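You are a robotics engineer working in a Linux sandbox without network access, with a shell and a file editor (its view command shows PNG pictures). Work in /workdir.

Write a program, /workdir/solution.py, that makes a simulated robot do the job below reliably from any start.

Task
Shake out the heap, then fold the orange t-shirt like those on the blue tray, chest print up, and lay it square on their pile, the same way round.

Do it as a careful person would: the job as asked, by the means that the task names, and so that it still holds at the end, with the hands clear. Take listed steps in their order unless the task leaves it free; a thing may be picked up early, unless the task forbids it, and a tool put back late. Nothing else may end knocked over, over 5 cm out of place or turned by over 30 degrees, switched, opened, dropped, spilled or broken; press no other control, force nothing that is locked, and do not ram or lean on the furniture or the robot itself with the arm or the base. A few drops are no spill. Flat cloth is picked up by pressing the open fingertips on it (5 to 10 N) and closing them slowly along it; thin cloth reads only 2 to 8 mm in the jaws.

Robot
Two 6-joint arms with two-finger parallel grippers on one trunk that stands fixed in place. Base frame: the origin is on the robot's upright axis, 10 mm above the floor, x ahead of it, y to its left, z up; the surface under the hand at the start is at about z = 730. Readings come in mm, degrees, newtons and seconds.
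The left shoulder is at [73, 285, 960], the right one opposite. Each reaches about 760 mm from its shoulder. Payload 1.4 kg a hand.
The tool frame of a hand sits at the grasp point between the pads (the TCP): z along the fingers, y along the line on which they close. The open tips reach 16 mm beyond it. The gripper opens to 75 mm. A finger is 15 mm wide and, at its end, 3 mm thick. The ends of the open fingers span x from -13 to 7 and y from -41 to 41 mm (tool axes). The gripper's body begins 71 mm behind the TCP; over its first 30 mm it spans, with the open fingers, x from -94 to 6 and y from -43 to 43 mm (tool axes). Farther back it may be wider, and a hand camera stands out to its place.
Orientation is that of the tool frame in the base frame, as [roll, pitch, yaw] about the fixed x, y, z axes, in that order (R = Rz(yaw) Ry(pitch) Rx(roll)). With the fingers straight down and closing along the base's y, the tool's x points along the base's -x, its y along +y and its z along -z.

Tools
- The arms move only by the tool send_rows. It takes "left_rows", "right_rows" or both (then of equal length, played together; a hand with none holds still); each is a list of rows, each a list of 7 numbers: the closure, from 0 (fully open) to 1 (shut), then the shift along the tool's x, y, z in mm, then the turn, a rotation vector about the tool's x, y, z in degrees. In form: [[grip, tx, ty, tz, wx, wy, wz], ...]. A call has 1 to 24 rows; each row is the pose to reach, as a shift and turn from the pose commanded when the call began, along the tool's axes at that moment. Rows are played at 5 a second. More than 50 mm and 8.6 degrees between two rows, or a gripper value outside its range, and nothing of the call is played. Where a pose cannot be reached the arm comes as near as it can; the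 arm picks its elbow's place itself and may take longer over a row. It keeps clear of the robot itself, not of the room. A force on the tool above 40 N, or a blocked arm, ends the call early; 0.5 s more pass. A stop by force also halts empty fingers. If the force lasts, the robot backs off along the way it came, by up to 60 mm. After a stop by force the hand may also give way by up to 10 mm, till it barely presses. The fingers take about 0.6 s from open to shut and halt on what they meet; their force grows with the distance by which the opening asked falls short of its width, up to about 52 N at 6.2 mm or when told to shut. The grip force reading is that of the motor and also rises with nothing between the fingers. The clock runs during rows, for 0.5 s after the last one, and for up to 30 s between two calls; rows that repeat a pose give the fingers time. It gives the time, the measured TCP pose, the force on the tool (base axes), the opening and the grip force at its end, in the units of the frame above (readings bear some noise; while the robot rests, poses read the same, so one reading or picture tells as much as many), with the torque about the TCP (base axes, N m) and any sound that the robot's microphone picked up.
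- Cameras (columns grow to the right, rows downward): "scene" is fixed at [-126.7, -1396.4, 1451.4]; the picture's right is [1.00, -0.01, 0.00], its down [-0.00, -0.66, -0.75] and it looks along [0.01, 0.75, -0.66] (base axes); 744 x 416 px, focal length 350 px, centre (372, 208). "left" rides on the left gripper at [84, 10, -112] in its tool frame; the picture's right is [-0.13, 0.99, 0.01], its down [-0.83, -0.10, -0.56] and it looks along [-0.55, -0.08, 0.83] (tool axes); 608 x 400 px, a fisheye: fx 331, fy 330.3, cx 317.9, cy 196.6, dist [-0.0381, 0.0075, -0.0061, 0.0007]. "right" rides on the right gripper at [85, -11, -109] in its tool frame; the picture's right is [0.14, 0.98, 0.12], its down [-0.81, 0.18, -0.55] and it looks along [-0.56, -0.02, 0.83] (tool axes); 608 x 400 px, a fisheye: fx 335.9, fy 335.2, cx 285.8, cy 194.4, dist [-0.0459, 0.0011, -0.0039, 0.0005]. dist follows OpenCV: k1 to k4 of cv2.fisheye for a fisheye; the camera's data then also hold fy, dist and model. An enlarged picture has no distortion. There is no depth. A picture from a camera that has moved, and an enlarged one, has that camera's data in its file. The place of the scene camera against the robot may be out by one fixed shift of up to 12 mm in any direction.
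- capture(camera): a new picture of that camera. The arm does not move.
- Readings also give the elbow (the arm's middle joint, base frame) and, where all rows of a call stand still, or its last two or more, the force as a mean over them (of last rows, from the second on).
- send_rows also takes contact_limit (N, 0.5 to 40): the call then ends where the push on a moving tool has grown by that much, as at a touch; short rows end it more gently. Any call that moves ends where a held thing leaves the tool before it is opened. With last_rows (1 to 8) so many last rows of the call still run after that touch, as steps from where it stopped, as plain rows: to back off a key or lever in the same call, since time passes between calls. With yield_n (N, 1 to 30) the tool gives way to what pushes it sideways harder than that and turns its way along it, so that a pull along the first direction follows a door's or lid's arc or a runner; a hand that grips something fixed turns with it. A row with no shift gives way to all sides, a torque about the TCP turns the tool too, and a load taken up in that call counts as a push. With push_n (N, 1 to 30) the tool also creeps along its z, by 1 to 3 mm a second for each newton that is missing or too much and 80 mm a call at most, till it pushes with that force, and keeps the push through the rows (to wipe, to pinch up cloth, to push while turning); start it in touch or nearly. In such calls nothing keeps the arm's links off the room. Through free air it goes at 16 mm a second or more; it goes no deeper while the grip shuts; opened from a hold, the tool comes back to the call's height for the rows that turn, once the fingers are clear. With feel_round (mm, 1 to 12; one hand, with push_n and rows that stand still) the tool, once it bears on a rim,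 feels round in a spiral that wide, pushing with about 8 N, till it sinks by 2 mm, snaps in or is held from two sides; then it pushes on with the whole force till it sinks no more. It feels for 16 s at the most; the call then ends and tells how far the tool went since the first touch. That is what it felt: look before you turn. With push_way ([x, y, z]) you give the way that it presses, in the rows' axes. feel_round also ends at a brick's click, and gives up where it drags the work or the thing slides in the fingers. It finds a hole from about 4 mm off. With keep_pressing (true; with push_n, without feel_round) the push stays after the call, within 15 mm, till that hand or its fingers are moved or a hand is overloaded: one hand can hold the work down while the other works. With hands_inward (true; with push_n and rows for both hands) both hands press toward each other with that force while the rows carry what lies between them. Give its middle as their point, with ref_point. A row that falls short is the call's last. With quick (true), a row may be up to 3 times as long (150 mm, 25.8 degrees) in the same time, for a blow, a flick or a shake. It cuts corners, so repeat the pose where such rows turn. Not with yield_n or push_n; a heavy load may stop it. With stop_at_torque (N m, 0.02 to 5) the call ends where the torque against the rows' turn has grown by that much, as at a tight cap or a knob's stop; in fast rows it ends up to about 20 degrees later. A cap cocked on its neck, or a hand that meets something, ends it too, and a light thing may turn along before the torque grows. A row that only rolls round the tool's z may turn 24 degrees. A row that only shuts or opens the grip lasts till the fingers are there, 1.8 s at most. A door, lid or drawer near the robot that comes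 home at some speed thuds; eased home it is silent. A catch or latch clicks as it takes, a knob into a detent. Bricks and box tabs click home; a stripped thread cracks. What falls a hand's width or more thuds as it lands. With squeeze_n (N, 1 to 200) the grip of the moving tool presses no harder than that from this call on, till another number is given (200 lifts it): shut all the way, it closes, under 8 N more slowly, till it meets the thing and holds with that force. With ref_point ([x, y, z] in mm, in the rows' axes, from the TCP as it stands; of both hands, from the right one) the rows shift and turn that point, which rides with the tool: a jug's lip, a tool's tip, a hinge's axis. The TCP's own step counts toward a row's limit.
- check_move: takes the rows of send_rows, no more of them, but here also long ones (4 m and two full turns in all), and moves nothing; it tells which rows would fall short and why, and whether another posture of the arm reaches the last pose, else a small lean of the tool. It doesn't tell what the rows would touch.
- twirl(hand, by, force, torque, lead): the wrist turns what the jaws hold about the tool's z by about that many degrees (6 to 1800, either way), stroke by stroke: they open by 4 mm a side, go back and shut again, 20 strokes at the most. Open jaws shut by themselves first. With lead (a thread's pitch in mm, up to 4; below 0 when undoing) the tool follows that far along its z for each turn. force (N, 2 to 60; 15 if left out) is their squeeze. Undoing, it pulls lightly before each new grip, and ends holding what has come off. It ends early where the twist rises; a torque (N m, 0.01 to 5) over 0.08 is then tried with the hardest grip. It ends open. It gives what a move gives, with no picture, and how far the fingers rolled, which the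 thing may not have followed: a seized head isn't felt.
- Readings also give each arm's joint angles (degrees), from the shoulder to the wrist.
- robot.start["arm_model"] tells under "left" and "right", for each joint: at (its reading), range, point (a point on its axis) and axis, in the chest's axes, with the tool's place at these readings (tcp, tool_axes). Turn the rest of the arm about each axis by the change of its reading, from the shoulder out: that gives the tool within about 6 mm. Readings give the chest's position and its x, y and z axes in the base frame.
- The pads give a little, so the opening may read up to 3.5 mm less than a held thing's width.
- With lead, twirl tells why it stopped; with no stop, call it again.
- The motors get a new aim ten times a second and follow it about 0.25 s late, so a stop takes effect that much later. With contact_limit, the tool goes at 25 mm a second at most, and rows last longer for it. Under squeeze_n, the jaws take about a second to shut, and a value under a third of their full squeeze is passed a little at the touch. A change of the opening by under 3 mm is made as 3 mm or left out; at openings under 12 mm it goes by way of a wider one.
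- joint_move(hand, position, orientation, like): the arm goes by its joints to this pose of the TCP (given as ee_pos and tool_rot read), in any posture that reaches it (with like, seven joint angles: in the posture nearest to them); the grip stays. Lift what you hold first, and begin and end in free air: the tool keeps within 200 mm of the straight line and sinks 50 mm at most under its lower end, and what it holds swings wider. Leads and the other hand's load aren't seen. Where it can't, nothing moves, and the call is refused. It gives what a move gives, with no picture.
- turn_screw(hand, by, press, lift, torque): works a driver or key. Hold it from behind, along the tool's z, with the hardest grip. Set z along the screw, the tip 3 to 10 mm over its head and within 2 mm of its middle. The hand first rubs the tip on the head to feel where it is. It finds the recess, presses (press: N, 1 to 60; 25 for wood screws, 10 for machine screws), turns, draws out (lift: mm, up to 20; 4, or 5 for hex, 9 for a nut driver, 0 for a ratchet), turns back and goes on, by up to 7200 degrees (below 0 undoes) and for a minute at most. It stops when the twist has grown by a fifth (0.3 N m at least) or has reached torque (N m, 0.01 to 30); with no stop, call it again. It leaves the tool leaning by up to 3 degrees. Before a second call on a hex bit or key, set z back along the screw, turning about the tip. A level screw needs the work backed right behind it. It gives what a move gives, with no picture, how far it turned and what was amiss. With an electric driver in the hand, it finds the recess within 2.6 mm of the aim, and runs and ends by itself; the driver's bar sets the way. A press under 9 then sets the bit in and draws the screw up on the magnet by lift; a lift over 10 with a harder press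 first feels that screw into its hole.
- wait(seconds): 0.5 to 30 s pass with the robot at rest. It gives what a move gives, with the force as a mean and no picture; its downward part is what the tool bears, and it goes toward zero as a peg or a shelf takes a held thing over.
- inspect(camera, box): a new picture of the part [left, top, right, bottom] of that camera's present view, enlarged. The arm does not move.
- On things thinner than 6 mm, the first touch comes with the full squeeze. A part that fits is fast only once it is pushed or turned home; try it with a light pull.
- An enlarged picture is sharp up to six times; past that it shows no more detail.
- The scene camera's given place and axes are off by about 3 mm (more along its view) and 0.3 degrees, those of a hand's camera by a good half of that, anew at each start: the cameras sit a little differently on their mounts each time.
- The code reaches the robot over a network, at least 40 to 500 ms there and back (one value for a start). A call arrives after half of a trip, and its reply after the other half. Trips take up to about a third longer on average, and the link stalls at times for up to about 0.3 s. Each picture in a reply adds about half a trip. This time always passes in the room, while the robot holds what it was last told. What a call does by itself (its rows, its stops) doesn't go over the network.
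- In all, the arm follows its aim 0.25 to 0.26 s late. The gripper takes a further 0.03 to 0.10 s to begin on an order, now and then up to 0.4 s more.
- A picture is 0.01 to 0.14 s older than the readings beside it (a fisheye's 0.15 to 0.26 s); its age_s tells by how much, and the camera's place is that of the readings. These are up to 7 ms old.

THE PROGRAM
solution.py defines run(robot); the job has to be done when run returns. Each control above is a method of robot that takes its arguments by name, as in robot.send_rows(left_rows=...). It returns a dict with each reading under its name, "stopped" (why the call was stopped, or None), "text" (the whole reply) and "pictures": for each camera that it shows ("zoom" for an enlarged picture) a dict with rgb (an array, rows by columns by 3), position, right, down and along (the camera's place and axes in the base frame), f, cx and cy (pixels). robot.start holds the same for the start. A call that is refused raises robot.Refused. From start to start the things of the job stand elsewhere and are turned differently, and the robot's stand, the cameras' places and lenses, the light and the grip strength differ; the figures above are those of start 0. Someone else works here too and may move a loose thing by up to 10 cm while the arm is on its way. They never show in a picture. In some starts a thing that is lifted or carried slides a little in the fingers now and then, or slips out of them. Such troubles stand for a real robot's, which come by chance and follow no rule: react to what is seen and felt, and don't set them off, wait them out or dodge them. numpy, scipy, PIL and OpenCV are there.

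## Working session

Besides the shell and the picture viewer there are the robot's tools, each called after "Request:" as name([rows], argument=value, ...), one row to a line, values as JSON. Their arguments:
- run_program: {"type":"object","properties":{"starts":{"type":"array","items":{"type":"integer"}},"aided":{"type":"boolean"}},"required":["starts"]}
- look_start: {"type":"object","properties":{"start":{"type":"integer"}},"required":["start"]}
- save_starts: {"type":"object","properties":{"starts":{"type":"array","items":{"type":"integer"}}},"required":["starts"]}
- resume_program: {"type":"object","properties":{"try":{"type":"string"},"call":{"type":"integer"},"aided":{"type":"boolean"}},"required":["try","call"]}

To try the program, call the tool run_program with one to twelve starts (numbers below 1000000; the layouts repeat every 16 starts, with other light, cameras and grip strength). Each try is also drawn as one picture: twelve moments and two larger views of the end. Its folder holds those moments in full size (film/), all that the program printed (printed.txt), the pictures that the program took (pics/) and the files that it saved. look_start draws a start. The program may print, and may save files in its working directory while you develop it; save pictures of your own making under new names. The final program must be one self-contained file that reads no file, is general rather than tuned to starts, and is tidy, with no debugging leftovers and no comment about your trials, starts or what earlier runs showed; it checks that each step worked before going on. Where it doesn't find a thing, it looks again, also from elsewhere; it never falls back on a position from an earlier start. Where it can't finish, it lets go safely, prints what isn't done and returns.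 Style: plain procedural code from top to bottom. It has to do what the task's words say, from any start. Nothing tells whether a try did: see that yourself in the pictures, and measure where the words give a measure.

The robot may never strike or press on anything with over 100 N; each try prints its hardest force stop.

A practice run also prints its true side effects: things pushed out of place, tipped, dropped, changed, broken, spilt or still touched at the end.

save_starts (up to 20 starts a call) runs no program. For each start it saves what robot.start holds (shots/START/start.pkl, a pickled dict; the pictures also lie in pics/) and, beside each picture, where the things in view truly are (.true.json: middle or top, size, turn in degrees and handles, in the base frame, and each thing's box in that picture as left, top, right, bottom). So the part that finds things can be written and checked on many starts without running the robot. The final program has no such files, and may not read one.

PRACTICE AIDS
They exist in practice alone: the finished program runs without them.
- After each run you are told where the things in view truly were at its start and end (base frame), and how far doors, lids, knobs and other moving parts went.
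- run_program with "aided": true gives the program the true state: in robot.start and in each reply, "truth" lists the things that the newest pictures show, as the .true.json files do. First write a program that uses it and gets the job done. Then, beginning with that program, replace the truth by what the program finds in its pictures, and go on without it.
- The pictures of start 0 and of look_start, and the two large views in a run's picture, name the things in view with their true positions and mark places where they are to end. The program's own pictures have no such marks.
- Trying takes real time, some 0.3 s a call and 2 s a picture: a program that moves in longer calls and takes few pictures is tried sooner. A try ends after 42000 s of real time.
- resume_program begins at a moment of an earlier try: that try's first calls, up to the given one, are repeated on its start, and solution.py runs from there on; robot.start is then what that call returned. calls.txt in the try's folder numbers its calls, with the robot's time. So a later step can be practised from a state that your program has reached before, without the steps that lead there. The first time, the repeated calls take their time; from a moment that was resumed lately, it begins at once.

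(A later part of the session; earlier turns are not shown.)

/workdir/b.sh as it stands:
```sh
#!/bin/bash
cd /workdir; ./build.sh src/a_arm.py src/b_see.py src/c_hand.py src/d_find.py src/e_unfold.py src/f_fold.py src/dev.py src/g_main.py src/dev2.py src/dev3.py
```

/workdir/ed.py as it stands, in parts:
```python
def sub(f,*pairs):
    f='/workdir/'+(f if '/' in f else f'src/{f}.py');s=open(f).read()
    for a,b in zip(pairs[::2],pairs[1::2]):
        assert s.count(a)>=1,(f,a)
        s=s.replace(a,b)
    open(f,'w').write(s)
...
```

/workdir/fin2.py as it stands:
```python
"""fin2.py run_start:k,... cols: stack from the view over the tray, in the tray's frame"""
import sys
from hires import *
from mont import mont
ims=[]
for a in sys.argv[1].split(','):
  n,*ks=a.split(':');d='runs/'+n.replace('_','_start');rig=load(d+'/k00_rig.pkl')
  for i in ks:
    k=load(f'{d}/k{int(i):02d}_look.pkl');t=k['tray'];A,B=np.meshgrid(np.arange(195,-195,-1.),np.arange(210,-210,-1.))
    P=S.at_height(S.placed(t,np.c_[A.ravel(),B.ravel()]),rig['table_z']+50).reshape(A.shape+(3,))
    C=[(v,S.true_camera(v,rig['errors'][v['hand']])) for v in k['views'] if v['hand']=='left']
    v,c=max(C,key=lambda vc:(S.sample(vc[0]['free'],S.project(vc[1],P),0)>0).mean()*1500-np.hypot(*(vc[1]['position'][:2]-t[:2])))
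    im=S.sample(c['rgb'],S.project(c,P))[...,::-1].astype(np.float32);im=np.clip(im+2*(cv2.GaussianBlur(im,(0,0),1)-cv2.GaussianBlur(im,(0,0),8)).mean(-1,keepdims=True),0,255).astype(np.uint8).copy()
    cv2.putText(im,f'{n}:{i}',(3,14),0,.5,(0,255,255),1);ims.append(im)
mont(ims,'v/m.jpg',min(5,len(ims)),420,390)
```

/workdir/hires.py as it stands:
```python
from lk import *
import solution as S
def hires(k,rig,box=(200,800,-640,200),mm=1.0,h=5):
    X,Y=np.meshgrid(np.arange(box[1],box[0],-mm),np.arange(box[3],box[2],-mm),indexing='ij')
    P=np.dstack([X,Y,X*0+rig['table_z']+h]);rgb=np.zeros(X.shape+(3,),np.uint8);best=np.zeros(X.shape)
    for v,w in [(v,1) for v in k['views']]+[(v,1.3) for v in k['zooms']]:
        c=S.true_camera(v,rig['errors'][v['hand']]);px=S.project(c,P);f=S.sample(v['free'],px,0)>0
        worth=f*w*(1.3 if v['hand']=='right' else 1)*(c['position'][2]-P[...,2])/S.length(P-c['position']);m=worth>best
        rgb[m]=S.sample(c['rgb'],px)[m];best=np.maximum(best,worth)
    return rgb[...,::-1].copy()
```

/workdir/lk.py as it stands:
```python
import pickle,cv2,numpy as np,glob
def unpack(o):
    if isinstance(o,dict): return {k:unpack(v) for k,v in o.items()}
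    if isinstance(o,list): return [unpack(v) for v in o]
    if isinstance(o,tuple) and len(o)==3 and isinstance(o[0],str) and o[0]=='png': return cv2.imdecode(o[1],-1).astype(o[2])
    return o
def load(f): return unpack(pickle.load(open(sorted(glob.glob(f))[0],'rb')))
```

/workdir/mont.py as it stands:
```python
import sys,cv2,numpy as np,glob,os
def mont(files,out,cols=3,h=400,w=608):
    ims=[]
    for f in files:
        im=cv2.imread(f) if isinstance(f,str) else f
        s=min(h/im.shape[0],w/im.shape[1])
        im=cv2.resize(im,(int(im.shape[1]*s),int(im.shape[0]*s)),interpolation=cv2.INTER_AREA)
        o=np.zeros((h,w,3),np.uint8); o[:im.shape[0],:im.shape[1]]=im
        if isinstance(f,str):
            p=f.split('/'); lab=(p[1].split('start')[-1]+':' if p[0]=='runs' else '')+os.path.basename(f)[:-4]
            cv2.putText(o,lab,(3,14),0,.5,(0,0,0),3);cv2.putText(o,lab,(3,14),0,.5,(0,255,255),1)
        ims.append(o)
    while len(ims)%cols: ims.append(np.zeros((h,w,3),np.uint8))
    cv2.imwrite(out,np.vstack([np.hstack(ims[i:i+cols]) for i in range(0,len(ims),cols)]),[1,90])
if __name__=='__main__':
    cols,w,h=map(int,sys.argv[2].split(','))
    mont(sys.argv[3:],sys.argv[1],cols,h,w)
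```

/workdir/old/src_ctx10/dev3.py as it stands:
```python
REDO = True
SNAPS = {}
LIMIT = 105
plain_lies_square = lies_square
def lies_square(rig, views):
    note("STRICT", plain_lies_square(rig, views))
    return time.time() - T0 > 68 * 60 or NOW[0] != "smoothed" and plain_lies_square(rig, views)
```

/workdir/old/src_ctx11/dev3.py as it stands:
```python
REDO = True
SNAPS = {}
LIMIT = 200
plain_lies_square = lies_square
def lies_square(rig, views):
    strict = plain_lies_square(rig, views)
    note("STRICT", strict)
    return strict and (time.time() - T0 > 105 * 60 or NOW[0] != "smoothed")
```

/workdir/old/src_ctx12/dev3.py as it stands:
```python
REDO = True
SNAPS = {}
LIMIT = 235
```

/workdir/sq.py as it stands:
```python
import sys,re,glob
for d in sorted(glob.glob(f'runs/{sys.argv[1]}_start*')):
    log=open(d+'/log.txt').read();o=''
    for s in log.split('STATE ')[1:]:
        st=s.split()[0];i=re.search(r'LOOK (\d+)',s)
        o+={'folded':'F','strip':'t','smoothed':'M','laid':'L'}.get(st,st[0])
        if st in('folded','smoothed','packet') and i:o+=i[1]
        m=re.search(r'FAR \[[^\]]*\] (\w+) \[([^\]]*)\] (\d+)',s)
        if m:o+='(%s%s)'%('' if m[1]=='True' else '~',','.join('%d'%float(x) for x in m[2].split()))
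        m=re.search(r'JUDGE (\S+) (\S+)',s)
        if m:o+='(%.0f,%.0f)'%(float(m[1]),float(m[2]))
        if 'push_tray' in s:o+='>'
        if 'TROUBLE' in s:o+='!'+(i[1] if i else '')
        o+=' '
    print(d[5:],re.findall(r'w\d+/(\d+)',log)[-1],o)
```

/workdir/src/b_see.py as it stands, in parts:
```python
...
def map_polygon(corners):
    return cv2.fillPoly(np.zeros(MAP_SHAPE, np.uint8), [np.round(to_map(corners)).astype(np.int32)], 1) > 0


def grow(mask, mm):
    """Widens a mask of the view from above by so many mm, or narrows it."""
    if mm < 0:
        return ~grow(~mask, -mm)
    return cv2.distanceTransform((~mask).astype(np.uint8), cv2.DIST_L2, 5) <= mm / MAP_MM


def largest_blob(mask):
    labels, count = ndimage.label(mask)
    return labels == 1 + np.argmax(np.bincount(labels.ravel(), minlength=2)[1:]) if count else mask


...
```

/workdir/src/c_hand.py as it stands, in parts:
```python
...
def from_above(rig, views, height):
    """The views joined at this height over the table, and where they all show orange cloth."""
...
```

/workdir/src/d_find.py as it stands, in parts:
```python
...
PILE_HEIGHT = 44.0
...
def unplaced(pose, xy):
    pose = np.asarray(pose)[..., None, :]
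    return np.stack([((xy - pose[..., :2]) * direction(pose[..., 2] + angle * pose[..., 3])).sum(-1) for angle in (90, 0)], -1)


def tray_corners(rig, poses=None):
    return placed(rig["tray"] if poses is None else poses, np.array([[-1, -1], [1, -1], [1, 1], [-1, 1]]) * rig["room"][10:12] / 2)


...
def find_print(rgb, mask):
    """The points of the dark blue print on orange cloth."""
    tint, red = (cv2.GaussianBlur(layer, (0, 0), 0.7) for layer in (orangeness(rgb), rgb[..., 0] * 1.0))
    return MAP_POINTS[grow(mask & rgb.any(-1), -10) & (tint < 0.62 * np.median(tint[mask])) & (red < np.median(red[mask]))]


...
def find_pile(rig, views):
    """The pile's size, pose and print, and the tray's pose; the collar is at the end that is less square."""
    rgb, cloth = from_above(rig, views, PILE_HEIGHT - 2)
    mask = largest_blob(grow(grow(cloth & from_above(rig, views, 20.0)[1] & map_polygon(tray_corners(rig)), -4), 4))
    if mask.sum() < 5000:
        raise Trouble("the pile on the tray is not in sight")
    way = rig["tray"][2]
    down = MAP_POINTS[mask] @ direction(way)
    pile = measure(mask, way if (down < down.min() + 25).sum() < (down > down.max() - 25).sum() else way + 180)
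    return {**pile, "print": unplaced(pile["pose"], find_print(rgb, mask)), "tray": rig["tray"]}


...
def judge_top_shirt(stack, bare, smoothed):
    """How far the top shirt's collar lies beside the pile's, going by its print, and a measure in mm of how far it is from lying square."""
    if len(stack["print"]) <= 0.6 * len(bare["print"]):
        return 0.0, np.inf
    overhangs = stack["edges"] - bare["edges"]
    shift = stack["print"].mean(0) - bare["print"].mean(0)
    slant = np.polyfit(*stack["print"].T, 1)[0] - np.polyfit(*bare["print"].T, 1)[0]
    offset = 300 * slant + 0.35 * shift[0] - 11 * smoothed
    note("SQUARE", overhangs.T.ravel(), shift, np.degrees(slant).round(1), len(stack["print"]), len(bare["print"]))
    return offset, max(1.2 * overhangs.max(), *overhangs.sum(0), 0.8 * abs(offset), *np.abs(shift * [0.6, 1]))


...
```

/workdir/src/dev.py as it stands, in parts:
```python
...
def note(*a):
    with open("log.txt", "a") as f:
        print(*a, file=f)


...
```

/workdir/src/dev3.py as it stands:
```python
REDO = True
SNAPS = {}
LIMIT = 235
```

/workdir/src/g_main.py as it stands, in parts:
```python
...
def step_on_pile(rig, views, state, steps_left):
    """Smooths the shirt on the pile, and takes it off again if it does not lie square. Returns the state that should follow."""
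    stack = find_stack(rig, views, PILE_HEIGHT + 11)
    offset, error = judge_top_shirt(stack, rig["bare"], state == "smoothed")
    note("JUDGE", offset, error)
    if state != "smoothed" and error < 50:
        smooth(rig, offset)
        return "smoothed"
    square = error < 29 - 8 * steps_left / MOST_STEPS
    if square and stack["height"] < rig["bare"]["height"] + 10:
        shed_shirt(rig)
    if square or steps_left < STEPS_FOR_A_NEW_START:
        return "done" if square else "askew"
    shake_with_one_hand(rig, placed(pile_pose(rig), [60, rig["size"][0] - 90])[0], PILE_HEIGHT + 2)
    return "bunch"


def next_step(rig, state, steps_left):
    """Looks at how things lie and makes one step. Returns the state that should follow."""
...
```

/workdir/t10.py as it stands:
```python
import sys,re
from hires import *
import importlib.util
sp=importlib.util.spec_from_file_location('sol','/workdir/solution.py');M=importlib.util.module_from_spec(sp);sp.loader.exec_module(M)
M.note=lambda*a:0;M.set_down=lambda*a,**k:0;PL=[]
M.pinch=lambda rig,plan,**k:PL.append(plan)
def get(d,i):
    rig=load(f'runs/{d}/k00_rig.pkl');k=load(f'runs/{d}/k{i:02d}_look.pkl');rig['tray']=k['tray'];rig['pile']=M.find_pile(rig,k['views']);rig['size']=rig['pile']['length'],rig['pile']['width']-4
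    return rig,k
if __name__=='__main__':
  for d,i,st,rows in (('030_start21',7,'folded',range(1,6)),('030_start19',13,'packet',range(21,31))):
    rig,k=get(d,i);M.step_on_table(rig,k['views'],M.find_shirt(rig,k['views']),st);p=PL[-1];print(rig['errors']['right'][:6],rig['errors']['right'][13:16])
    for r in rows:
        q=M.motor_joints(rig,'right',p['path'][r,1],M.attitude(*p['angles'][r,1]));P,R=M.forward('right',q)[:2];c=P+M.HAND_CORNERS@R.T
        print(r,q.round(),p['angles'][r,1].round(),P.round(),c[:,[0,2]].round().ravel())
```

```bash
cd /workdir && nproc && cat ed.py && cat > tidy.sh <<'E'
#!/bin/bash
cd /workdir; cat src/a_arm.py src/b_see.py src/c_hand.py src/d_find.py src/e_unfold.py src/f_fold.py src/g_main.py | grep -v '^ *note(' > ${1:-solution.py}; python3 -m py_compile ${1:-solution.py}
E
chmod +x tidy.sh
python3 - <<'E'
from ed import *
sub('d_find','''    """The pile's size, pose and print, and the tray's pose;''','''    """The pile's size and pose, and the tray's pose;''',
'''    rgb, cloth = from_above(rig, views, PILE_HEIGHT - 2)
    mask = largest_blob(grow(grow(cloth & from_above(rig, views, 20.0)[1] & map_polygon(tray_corners(rig)), -4), 4))''',
'''    cloth = from_above(rig, views, PILE_HEIGHT - 2)[1] & from_above(rig, views, 20.0)[1]
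    mask = largest_blob(grow(grow(cloth & map_polygon(tray_corners(rig)), -4), 4))''',
'''{**pile, "print": unplaced(pile["pose"], find_print(rgb, mask)), "tray": rig["tray"]}''','''{**pile, "tray": rig["tray"]}''',
'1.2 * overhangs.max()','1.3 * overhangs.max()')
sub('g_main','error < 50','error < 55')
E
./b.sh; ./tidy.sh v/tidy.py; wc v/tidy.py; python3 -m pyflakes v/tidy.py 2>&1 | head; python3 sq.py 034 | cut -c1-420
```

```text
2
def sub(f,*pairs):
    f='/workdir/'+(f if '/' in f else f'src/{f}.py');s=open(f).read()
    for a,b in zip(pairs[::2],pairs[1::2]):
        assert s.count(a)>=1,(f,a)
        s=s.replace(a,b)
    open(f,'w').write(s)
def cut(f,a,b,new):
    f='/workdir/'+(f if '/' in f else f'src/{f}.py');s=open(f).read()
    i=s.index(a);j=s.index(b,i+1) if b else len(s)
    open(f,'w').write(s[:i]+new+s[j:])
 1398 10147 75648 v/tidy.py
python3.13: No module named pyflakes
034_start50 14176 h b s b s s F7(145,228) s s s r b s b s s b s b s b s s s s s b s s b s s s s F35(152,153) t t p38> p39 L(-14,34) M41(-1,35) b> b b s b s b s s b s s s s F56(122,140) t t p59> p60 L(8,33) M62(24,49)!62 M63(31,64) b> b b b s b s s s b s s s s s> 
034_start52 9487 h b b s s s s F8(131,138) t t p11> p12 L(-11,27) M14(-2,29) b> b b s b b s b b b s b b s b b b s b s s b b b s b s b s b s s F47(125,146) t t p50> p51 L(-18,27) M53(-16,24)> 
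034_start53 5570 h b b s b s b b b b s b s b b s b s s F20(142,125) t t p23> p24 L(12,19) M26(6,14)> 
034_start54 13942 h b s b s b b s s b s s s s s s F17(138,149) t s F20(141,137) t t p23> p24 L(-16,27) M26(5,30) b> b b b s b s!33 s s F36(135,149) t t p39> p40 L(-30,37) M42(-12,33) b> b b b s b s s F51(~142,111) s F53(132,135) t t p56 b s b s s s F63(128,136) t t p66> p67 L(-35,52) b> b b s b s b s b s s s F81(127,127) t t p84> p85 L(-10,24) M87(-2,33)> 
034_start55 3955 h b b s b s b s b s b s s F14(123,140) t t p17> p18 L(-3,16) M20(3,20)> 
034_start56 3053 h b s b s s s s F9(139,139) t t p12> p13 L(22,26) M15(15,21)> 
034_start58 14183 h b b s b s s b s b s b s s s F16(131,128) t t p19> p20 L(-12,38) M22(-1,42) b> b b s b b b s s b s b s s s b s s b s b s b s s s F49(134,138) t t p52> p53!53 p54(19,33) M55(21,43) b> b b s b b b s b s s F67(135,126) t t p70> p71 L(22,32) M73(20,33) b> b b s s F79(120,136) t t> 
034_start60 13029 h b s s b s s F8(138,143) t t p11> p12 L(15,23) M14(18,25) b> b b s b s b s b s b b s b s s s F32(136,146) t t p35> p36 L(20,27) M38(26,32) b> b b s b s s s s F48(~15,198) s F50(136,157) s F52(137,153) t t p55> p56 L(5,27) M58(13,42) b> b b s b s s s F67(139,134) t t p70> p71 L(-7,19) M73(-2,20)> 
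034_start61 14224 h b b s s s b s s s F11(136,131) t t p14> p15 L(-7,22) M17(-2,41) b> b b s s F23(138,146) t t p26> p27> p28 L(-27,32) M30(-29,37) b> b b s F35(~85,134) s F37(134,148) t t p40> p41 L(-13,30) M43(-13,36) b> b b s s s F50(128,138) t t p53> p54 L(14,29) M56(9,31) b> b b s b s b s b b s b s s b s s F74(~132,187) s F76(~135,96) s F78(123,124) t t p81 b s b b b s b> 
034_start62 14221 h b b s b s s F8(152,142) t t p11> p12 L(1,34) M14(3,26) b b b b b s b s s s s s b s s s b s s s b s s s F39(134,123) t t p42 L(-46,55) b b s s s b s s s s F54(122,131) t t p57!57 p58 L(-23,45) M60(-8,46) b b b s b s b b s b s s s F74(148,136) t t p77> 
034_start63 4991 h b s b s s F7(~99,199) s s b s b s b s s F17(139,151) t t p20> p21 L(-4,15) M23(-1,24)> 
034_start67 7915 h b s b s b s b s b b b s b b s b s b s b s s s F25(135,142) t t!27 t p29> p30 L(10,34) M32(5,34) b> b b s s F38(134,143) t t p41> p42 L(2,31) M44(-0,24)> 
```

```bash
cd /workdir && cat > t36.py <<'E'
import sys,re,time
from hires import *
import importlib.util
sp=importlib.util.spec_from_file_location('sol','/workdir/v/tidy.py');M=importlib.util.module_from_spec(sp);sp.loader.exec_module(M)
M.set_down=lambda*a,**k:0;M.pinch=lambda*a,**k:0;M.approach=lambda*a:0;M.follow=lambda*a,**k:0
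for n in sys.argv[2:]:
    d=f'runs/{sys.argv[1]}_start{n}';rig=load(d+'/k00_rig.pkl');rig['bare']=None;o='';t=time.time()
    for j,s in enumerate(open(d+'/log.txt').read().split('STATE ')[1:]):
        st=s.split()[0];i=re.search(r'LOOK (\d+)',s)
        if not i or (j>3 and st in('bunch','spread')):continue
        k=load(f'{d}/k{int(i[1]):02d}_look.pkl');rig['tray']=k['tray'];M.look=lambda rig:k['views']
        try:r=M.next_step(rig,st,110-j)
        except M.Trouble as e:r='!'+str(e)
        o+=f'{st[:2]}{i[1]}>{r[:22] if r[0]=="!" else r[:2]} '
    print(n,round(time.time()-t),o,flush=True)
E
export OMP_NUM_THREADS=1; (python3 t36.py 034 54 58 > a.log 2>&1 &) ; python3 t36.py 034 61 67 56 > b.log 2>&1; sleep 5; cat a.log b.log
```

```text
Traceback (most recent call last):
  File "/workdir/t36.py", line 12, in <module>
    try:r=M.next_step(rig,st,110-j)
          ~~~~~~~~~~~^^^^^^^^^^^^^^
  File "/workdir/v/tidy.py", line 1360, in next_step
    return step_on_table(rig, views, sight, state)
  File "/workdir/v/tidy.py", line 1301, in step_on_table
    strip = measure(sight["shirt"], rig["way"])
                                    ~~~^^^^^^^
KeyError: 'way'
61 27 he1>bu bu2>bu bu3>bu sp4>sp fo11>st st12>st st13>pa pa14>bu pa15>bu la16>!the loose shirt is ne sm17>!the loose shirt is ne fo23>sp st24>sp st25>!the hands cannot go t pa26>bu pa27>bu pa28>bu la29>!the loose shirt is ne sm30>!the loose shirt is ne fo35>sp fo37>sp st38>st st39>sp pa40>bu pa41>bu la42>!the loose shirt is ne sm43>!the loose shirt is ne fo50>st st51>st st52>pa pa53>pa pa54>la la55>sm sm56>bu fo74>sp fo76>sp fo78>st st79>st st80>pa pa81>bu 
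67 14 he1>bu bu2>sp sp3>bu bu4>sp fo25>st st26>sp st27>sp st28>sp pa29>bu pa30>bu la31>!the loose shirt is ne sm32>!the loose shirt is ne fo38>st st39>sp st40>sp pa41>pa pa42>la la43>sm sm44>bu 
56 9 he1>bu bu2>sp sp3>bu bu4>sp fo9>st st10>st st11>pa pa12>pa pa13>la la14>sm sm15>do 
```

```bash
cd /workdir && sed -i 's/^for n in sys.argv\[2:\]:/M.SPREAD=0\nfor n in sys.argv[2:]:/' t36.py && export OMP_NUM_THREADS=1; (python3 t36.py 034 54 58 > a.log 2>&1 &) ; python3 t36.py 034 61 67 56 > b.log 2>&1; sleep 5; cat a.log b.log
python3 - <<'E'
import re,glob,numpy as np
for d in sorted(glob.glob('runs/034_start*')):
    log=open(d+'/log.txt').read();m=re.search(r'PILE \[[^\]]*\] \(np.float64\(([\d.]+)\), np.float64\(([\d.]+)\)',log);L,W=float(m[1]),float(m[2]);o=''
    for s in log.split('STATE ')[1:]:
        st=s.split()[0]
        m=re.search(r'FAR \[[^\]]*\] (\w+) \[([^\]]*)\]',s)
        if m and m[1]=='True':o+=' | F'+','.join('%d'%(float(x)-W/2) for x in m[2].split())
        m=re.search(r'NEAT \[[^\]]*\] (\d+) (\d+)',s)
        if m:o+=' %s%d'%(st[0],int(m[2])-W)+('/%d'%(int(m[1])-L) if st=='packet' else '')
    print(d[-2:],round(L),round(W),o)
E
```

```text
54 33 he1>bu bu2>sp sp3>bu bu4>sp fo17>st st18>sp fo20>st st21>st st22>pa pa23>pa pa24>la la25>sm sm26>bu fo36>st st37>st st38>pa pa39>pa pa40>la la41>sm sm42>bu fo51>sp fo53>st st54>st st55>pa pa56>bu fo63>st st64>st st65>pa pa66>pa pa67>la la68>sm fo81>st st82>st st83>pa pa84>pa pa85>la la86>sm sm87>do 
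58 25 he1>bu bu2>bu bu3>sp sp4>bu fo16>st st17>st st18>pa pa19>pa pa20>la la21>sm sm22>bu fo49>st st50>st st51>pa pa52>pa pa53>la pa54>sm sm55>do fo67>st st68>st st69>pa pa70>pa pa71>la la72>sm sm73>do fo79>st st80>st st81>pa 
61 35 he1>bu bu2>bu bu3>bu sp4>sp fo11>st st12>st st13>pa pa14>pa pa15>la la16>sm sm17>bu fo23>st st24>st st25>pa pa26>pa pa27>pa pa28>la la29>sm sm30>bu fo35>sp fo37>st st38>st st39>pa pa40>pa pa41>la la42>sm sm43>bu fo50>st st51>st st52>pa pa53>pa pa54>la la55>sm sm56>bu fo74>sp fo76>sp fo78>st st79>st st80>pa pa81>bu 
67 17 he1>bu bu2>sp sp3>bu bu4>sp fo25>st st26>st st27>pa st28>pa pa29>pa pa30>la la31>sm sm32>do fo38>st st39>st st40>pa pa41>pa pa42>la la43>sm sm44>bu 
56 10 he1>bu bu2>sp sp3>bu bu4>sp fo9>st st10>st st11>pa pa12>pa pa13>la la14>sm sm15>do 
50 340 276  | F7,90 | F14,15 s2 s3 p16/-1 p17/-1 | F-14,2 s-4 s-6 p-2/2 p-3/3
52 342 269  | F-2,3 s-2 s-5 p0/1 p1/0 | F-9,12 s-7 s-5 p0/-6 p0/-6
53 344 271  | F6,-9 s-3 s-5 p6/-9 p6/-9
54 338 273  | F1,12 s8 | F4,1 s0 s-5 p0/0 p0/6 | F-1,13 s0 s-5 p6/-3 p6/-4 | F-4,0 s1 s-4 p-2/13 | F-8,0 s-5 s-5 p1/-1 p-1/-1 | F-9,-8 s-14 s-16 p-10/-2 p-8/-2
55 340 271  | F-11,4 s3 s-1 p10/-7 p9/-6
56 339 273  | F2,2 s-6 s-12 p-2/-10 p-1/-11
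58 339 273  | F-5,-7 s-2 s-1 p2/0 p2/0 | F-2,1 s-4 s-3 p-5/-1 p-5/0 | F-1,-9 s1 s0 p10/-7 p8/-6 | F-15,0 s-6 s-7
60 342 275  | F1,6 s1 s0 p18/-7 p18/-9 | F-1,9 s-2 s-1 p5/-9 p5/-9 | F-1,19 | F0,16 s-4 s0 p10/-3 p11/-3 | F2,-2 s-4 s-4 p7/0 p8/-1
61 340 269  | F2,-2 s-6 s-4 p17/-2 p16/-2 | F4,11 s1 s5 p14/4 p13/5 p13/3 | F0,13 s0 s4 p21/-1 p21/-1 | F-5,4 s-8 s-6 p1/0 p2/1 | F-11,-9 s-6 s0 p4/12
62 342 277  | F13,3 s6 s11 p15/-3 p14/-3 | F-4,-14 s-9 s-8 p3/-6 | F-15,-6 s-5 s-5 p4/-6 p6/-10 | F10,-2 s6 s8 p16/-9
63 340 278  | F0,12 s0 s1 p2/-4 p0/-5
67 342 272  | F0,6 s1 s0 s0 p10/-2 p10/-3 | F-1,7 s0 s0 p-1/0 p-1/0
```

```bash
cd /workdir && cp -r src old/src_ctx13 && sed -i 's/^LIMIT = .*/LIMIT = 265/' src/dev3.py && ./b.sh && rm -f ctl/stop && ls ctl; tail -3 solution.py
```

```text
REDO = True
SNAPS = {}
LIMIT = 265
```

Request:
run_program(starts=[68,69,70,71,72,73,74,75,76,77,78,79])

```text
start 68: the program ran to its end; ended at 2023 s after 1077 calls; force stops 0; side effects: none; picture: runs/035_start68/film.png
truly, at the start (base frame, mm): orange t-shirt middle [502.0, -322.0, 776.0], its own corners (two of the hem, then the upper outer ends) [[457.0, -378.0, 735.0], [474.0, -330.0, 735.0], [590.0, -371.0, 740.0], [442.0, -410.0, 735.0]], the middle of its top edge [418.0, -236.0, 737.0], 13% lying open
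truly, at the end (base frame, mm): orange t-shirt middle [482.0, 370.0, 780.0], its own corners (two of the hem, then the upper outer ends) [[614.0, 502.0, 771.0], [629.0, 308.0, 778.0], [557.0, 394.0, 790.0], [558.0, 327.0, 782.0]], the middle of its top edge [664.0, 372.0, 777.0], 27% lying open; folded orange t-shirt middle [500.0, 367.0, 761.0]; folded orange t-shirt middle [496.0, 362.0, 745.0]
The shirt is folded and lies on the pile.

start 69: the program ran to its end; ended at 670 s after 443 calls; force stops 0; side effects: none; picture: runs/035_start69/film.png
truly, at the start (base frame, mm): orange t-shirt middle [385.0, -303.0, 770.0], its own corners (two of the hem, then the upper outer ends) [[320.0, -363.0, 732.0], [351.0, -338.0, 732.0], [438.0, -392.0, 732.0], [382.0, -371.0, 732.0]], the middle of its top edge [446.0, -244.0, 773.0], 12% lying open; folded orange t-shirt middle [512.0, 331.0, 763.0]; folded orange t-shirt middle [507.0, 324.0, 744.0]; shirt tray middle [513.0, 327.0, 737.0], turned -80.0 degrees
truly, at the end (base frame, mm): orange t-shirt middle [489.0, 326.0, 779.0], its own corners (two of the hem, then the upper outer ends) [[621.0, 443.0, 774.0], [628.0, 299.0, 774.0], [553.0, 411.0, 779.0], [561.0, 307.0, 775.0]], the middle of its top edge [667.0, 369.0, 775.0], 27% lying open; folded orange t-shirt middle [511.0, 331.0, 759.0]; folded orange t-shirt middle [507.0, 324.0, 743.0]
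Trying again: the loose shirt is neither on the table nor on the pile
Trying again: the loose shirt is neither on the table nor on the pile
The shirt is folded and lies on the pile.

start 70: the program ran to its end; ended at 534 s after 338 calls; force stops 0; side effects: none; picture: runs/035_start70/film.png
truly, at the start (base frame, mm): orange t-shirt middle [499.0, -289.0, 779.0], its own corners (two of the hem, then the upper outer ends) [[580.0, -201.0, 743.0], [562.0, -234.0, 743.0], [434.0, -186.0, 771.0], [498.0, -181.0, 742.0]], the middle of its top edge [444.0, -344.0, 789.0], 15% lying open; folded orange t-shirt middle [505.0, 413.0, 773.0]; folded orange t-shirt middle [498.0, 408.0, 754.0]; shirt tray middle [504.0, 409.0, 747.0], turned -100.0 degrees
truly, at the end (base frame, mm): orange t-shirt middle [497.0, 406.0, 790.0], its own corners (two of the hem, then the upper outer ends) [[652.0, 512.0, 785.0], [606.0, 317.0, 785.0], [573.0, 410.0, 797.0], [566.0, 347.0, 793.0]], the middle of its top edge [662.0, 358.0, 785.0], 27% lying open; folded orange t-shirt middle [511.0, 410.0, 770.0]
The shirt is folded and lies on the pile.

start 71: the program ran to its end; ended at 409 s after 263 calls; force stops 0; side effects: none; picture: runs/035_start71/film.png
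truly, at the start (base frame, mm): orange t-shirt middle [402.0, -309.0, 769.0], its own corners (two of the hem, then the upper outer ends) [[428.0, -239.0, 742.0], [443.0, -348.0, 734.0], [345.0, -357.0, 733.0], [503.0, -269.0, 733.0]], the middle of its top edge [369.0, -430.0, 737.0], 14% lying open; folded orange t-shirt middle [563.0, 302.0, 765.0]; folded orange t-shirt middle [556.0, 297.0, 746.0]
truly, at the end (base frame, mm): orange t-shirt middle [532.0, 322.0, 781.0], its own corners (two of the hem, then the upper outer ends) [[688.0, 444.0, 767.0], [667.0, 237.0, 777.0], [621.0, 350.0, 786.0], [583.0, 244.0, 776.0]], the middle of its top edge [709.0, 321.0, 776.0], 27% lying open
The shirt is folded and lies on the pile.

start 72: the program ran to its end; ended at 2864 s after 1657 calls; force stops 0; side effects: none; picture: runs/035_start72/film.png
truly, at the start (base frame, mm): orange t-shirt middle [465.0, -265.0, 773.0], its own corners (two of the hem, then the upper outer ends) [[511.0, -357.0, 734.0], [525.0, -306.0, 744.0], [573.0, -355.0, 739.0], [400.0, -364.0, 733.0]], the middle of its top edge [483.0, -170.0, 736.0], 13% lying open; folded orange t-shirt middle [447.0, 368.0, 764.0]; folded orange t-shirt middle [442.0, 362.0, 745.0]; shirt tray middle [447.0, 364.0, 738.0], turned -85.0 degrees
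truly, at the end (base frame, mm): orange t-shirt middle [423.0, 360.0, 779.0], its own corners (two of the hem, then the upper outer ends) [[547.0, 492.0, 773.0], [569.0, 248.0, 771.0], [490.0, 355.0, 780.0], [525.0, 412.0, 777.0]], the middle of its top edge [610.0, 379.0, 773.0], 29% lying open; folded orange t-shirt middle [433.0, 357.0, 760.0]; folded orange t-shirt middle [429.0, 351.0, 744.0]; shirt tray middle [435.0, 352.0, 738.0], turned -82.0 degrees
Trying again: the fingers caught nothing
Not done: the shirt is on the pile, but not smooth and square on it.

start 73: the program ran to its end; ended at 537 s after 300 calls; force stops 0; side effects: none; picture: runs/035_start73/film.png
truly, at the start (base frame, mm): orange t-shirt middle [453.0, -256.0, 781.0], its own corners (two of the hem, then the upper outer ends) [[406.0, -385.0, 736.0], [435.0, -336.0, 736.0], [514.0, -352.0, 736.0], [457.0, -337.0, 757.0]], the middle of its top edge [470.0, -202.0, 767.0], 14% lying open; folded orange t-shirt middle [522.0, 402.0, 767.0]; folded orange t-shirt middle [517.0, 396.0, 748.0]; shirt tray middle [522.0, 398.0, 740.0], turned -90.0 degrees
truly, at the end (base frame, mm): orange t-shirt middle [492.0, 401.0, 782.0], its own corners (two of the hem, then the upper outer ends) [[625.0, 505.0, 777.0], [640.0, 355.0, 778.0], [569.0, 439.0, 785.0], [592.0, 358.0, 783.0]], the middle of its top edge [671.0, 406.0, 778.0], 28% lying open; folded orange t-shirt middle [507.0, 404.0, 763.0]; folded orange t-shirt middle [502.0, 397.0, 746.0]
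The shirt is folded and lies on the pile.

start 74: the program ran to its end; ended at 749 s after 420 calls; force stops 0; side effects: none; picture: runs/035_start74/film.png
truly, at the start (base frame, mm): orange t-shirt middle [410.0, -319.0, 791.0], its own corners (two of the hem, then the upper outer ends) [[483.0, -234.0, 751.0], [462.0, -268.0, 751.0], [361.0, -225.0, 761.0], [386.0, -263.0, 761.0]], the middle of its top edge [366.0, -309.0, 792.0], 13% lying open; folded orange t-shirt middle [495.0, 345.0, 781.0]; folded orange t-shirt middle [488.0, 341.0, 762.0]; shirt tray middle [494.0, 341.0, 755.0], turned -106.0 degrees
truly, at the end (base frame, mm): orange t-shirt middle [491.0, 346.0, 797.0], its own corners (two of the hem, then the upper outer ends) [[672.0, 364.0, 794.0], [603.0, 233.0, 791.0], [571.0, 333.0, 802.0], [532.0, 288.0, 794.0]], the middle of its top edge [652.0, 291.0, 793.0], 27% lying open; folded orange t-shirt middle [504.0, 351.0, 778.0]; folded orange t-shirt middle [497.0, 348.0, 761.0]
The shirt is folded and lies on the pile.

start 75: the program ran to its end; ended at 662 s after 412 calls; force stops 0; side effects: none; picture: runs/035_start75/film.png
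truly, at the start (base frame, mm): orange t-shirt middle [438.0, -345.0, 770.0], its own corners (two of the hem, then the upper outer ends) [[451.0, -225.0, 744.0], [483.0, -333.0, 736.0], [353.0, -290.0, 741.0], [543.0, -267.0, 736.0]], the middle of its top edge [455.0, -506.0, 741.0], 15% lying open
truly, at the end (base frame, mm): orange t-shirt middle [485.0, 376.0, 782.0], its own corners (two of the hem, then the upper outer ends) [[598.0, 527.0, 774.0], [622.0, 292.0, 782.0], [552.0, 408.0, 786.0], [545.0, 357.0, 783.0]], the middle of its top edge [662.0, 389.0, 779.0], 28% lying open; folded orange t-shirt middle [518.0, 376.0, 763.0]
The shirt is folded and lies on the pile.

start 76: the program ran to its end; ended at 502 s after 318 calls; force stops 0; side effects: none; picture: runs/035_start76/film.png
truly, at the start (base frame, mm): orange t-shirt middle [416.0, -268.0, 781.0], its own corners (two of the hem, then the upper outer ends) [[477.0, -374.0, 754.0], [411.0, -278.0, 746.0], [537.0, -254.0, 787.0], [375.0, -372.0, 746.0]], the middle of its top edge [450.0, -163.0, 748.0], 14% lying open; folded orange t-shirt middle [532.0, 364.0, 777.0]; folded orange t-shirt middle [525.0, 360.0, 758.0]
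truly, at the end (base frame, mm): orange t-shirt middle [531.0, 359.0, 793.0], its own corners (two of the hem, then the upper outer ends) [[698.0, 399.0, 789.0], [642.0, 258.0, 802.0], [614.0, 385.0, 796.0], [612.0, 326.0, 791.0]], the middle of its top edge [702.0, 319.0, 788.0], 28% lying open; folded orange t-shirt middle [541.0, 357.0, 774.0]; folded orange t-shirt middle [534.0, 353.0, 757.0]
The shirt is folded and lies on the pile.

start 77: the program ran to its end; ended at 429 s after 284 calls; force stops 0; side effects: none; picture: runs/035_start77/film.png
truly, at the start (base frame, mm): orange t-shirt middle [451.0, -261.0, 767.0], its own corners (two of the hem, then the upper outer ends) [[380.0, -128.0, 736.0], [387.0, -215.0, 744.0], [348.0, -203.0, 741.0], [522.0, -209.0, 735.0]], the middle of its top edge [425.0, -394.0, 738.0], 15% lying open; folded orange t-shirt middle [499.0, 394.0, 766.0]; folded orange t-shirt middle [495.0, 388.0, 747.0]; shirt tray middle [500.0, 390.0, 739.0], turned -82.0 degrees
truly, at the end (base frame, mm): orange t-shirt middle [468.0, 383.0, 781.0], its own corners (two of the hem, then the upper outer ends) [[591.0, 526.0, 774.0], [620.0, 341.0, 776.0], [554.0, 404.0, 790.0], [544.0, 357.0, 780.0]], the middle of its top edge [638.0, 421.0, 777.0], 27% lying open; folded orange t-shirt middle [490.0, 387.0, 762.0]; folded orange t-shirt middle [485.0, 380.0, 745.0]
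The shirt is folded and lies on the pile.

start 78: the program ran to its end; ended at 1045 s after 592 calls; force stops 0; side effects: none; picture: runs/035_start78/film.png
truly, at the start (base frame, mm): orange t-shirt middle [406.0, -335.0, 788.0], its own corners (two of the hem, then the upper outer ends) [[432.0, -442.0, 759.0], [404.0, -335.0, 751.0], [466.0, -229.0, 751.0], [357.0, -420.0, 751.0]], the middle of its top edge [443.0, -218.0, 771.0], 13% lying open; folded orange t-shirt middle [523.0, 366.0, 782.0]; folded orange t-shirt middle [517.0, 360.0, 763.0]; shirt tray middle [523.0, 361.0, 756.0], turned -98.0 degrees
truly, at the end (base frame, mm): orange t-shirt middle [498.0, 377.0, 797.0], its own corners (two of the hem, then the upper outer ends) [[648.0, 471.0, 795.0], [635.0, 298.0, 793.0], [579.0, 413.0, 801.0], [566.0, 320.0, 793.0]], the middle of its top edge [674.0, 353.0, 794.0], 29% lying open; folded orange t-shirt middle [520.0, 372.0, 777.0]; folded orange t-shirt middle [514.0, 367.0, 761.0]; shirt tray middle [520.0, 368.0, 756.0], turned -97.0 degrees
The shirt is folded and lies on the pile.

start 79: the program ran to its end; ended at 472 s after 317 calls; force stops 0; side effects: none; picture: runs/035_start79/film.png
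truly, at the start (base frame, mm): orange t-shirt middle [431.0, -268.0, 784.0], its own corners (two of the hem, then the upper outer ends) [[488.0, -355.0, 754.0], [405.0, -245.0, 786.0], [549.0, -369.0, 754.0], [372.0, -372.0, 747.0]], the middle of its top edge [463.0, -182.0, 749.0], 13% lying open; folded orange t-shirt middle [475.0, 361.0, 778.0]; folded orange t-shirt middle [467.0, 357.0, 759.0]; shirt tray middle [473.0, 357.0, 752.0], turned -108.0 degrees
truly, at the end (base frame, mm): orange t-shirt middle [472.0, 357.0, 795.0], its own corners (two of the hem, then the upper outer ends) [[640.0, 359.0, 788.0], [575.0, 233.0, 799.0], [556.0, 393.0, 799.0], [519.0, 275.0, 801.0]], the middle of its top edge [636.0, 284.0, 789.0], 28% lying open; folded orange t-shirt middle [487.0, 363.0, 775.0]; folded orange t-shirt middle [479.0, 360.0, 758.0]; shirt tray middle [485.0, 360.0, 752.0], turned -113.0 degrees
The shirt is folded and lies on the pile.
```

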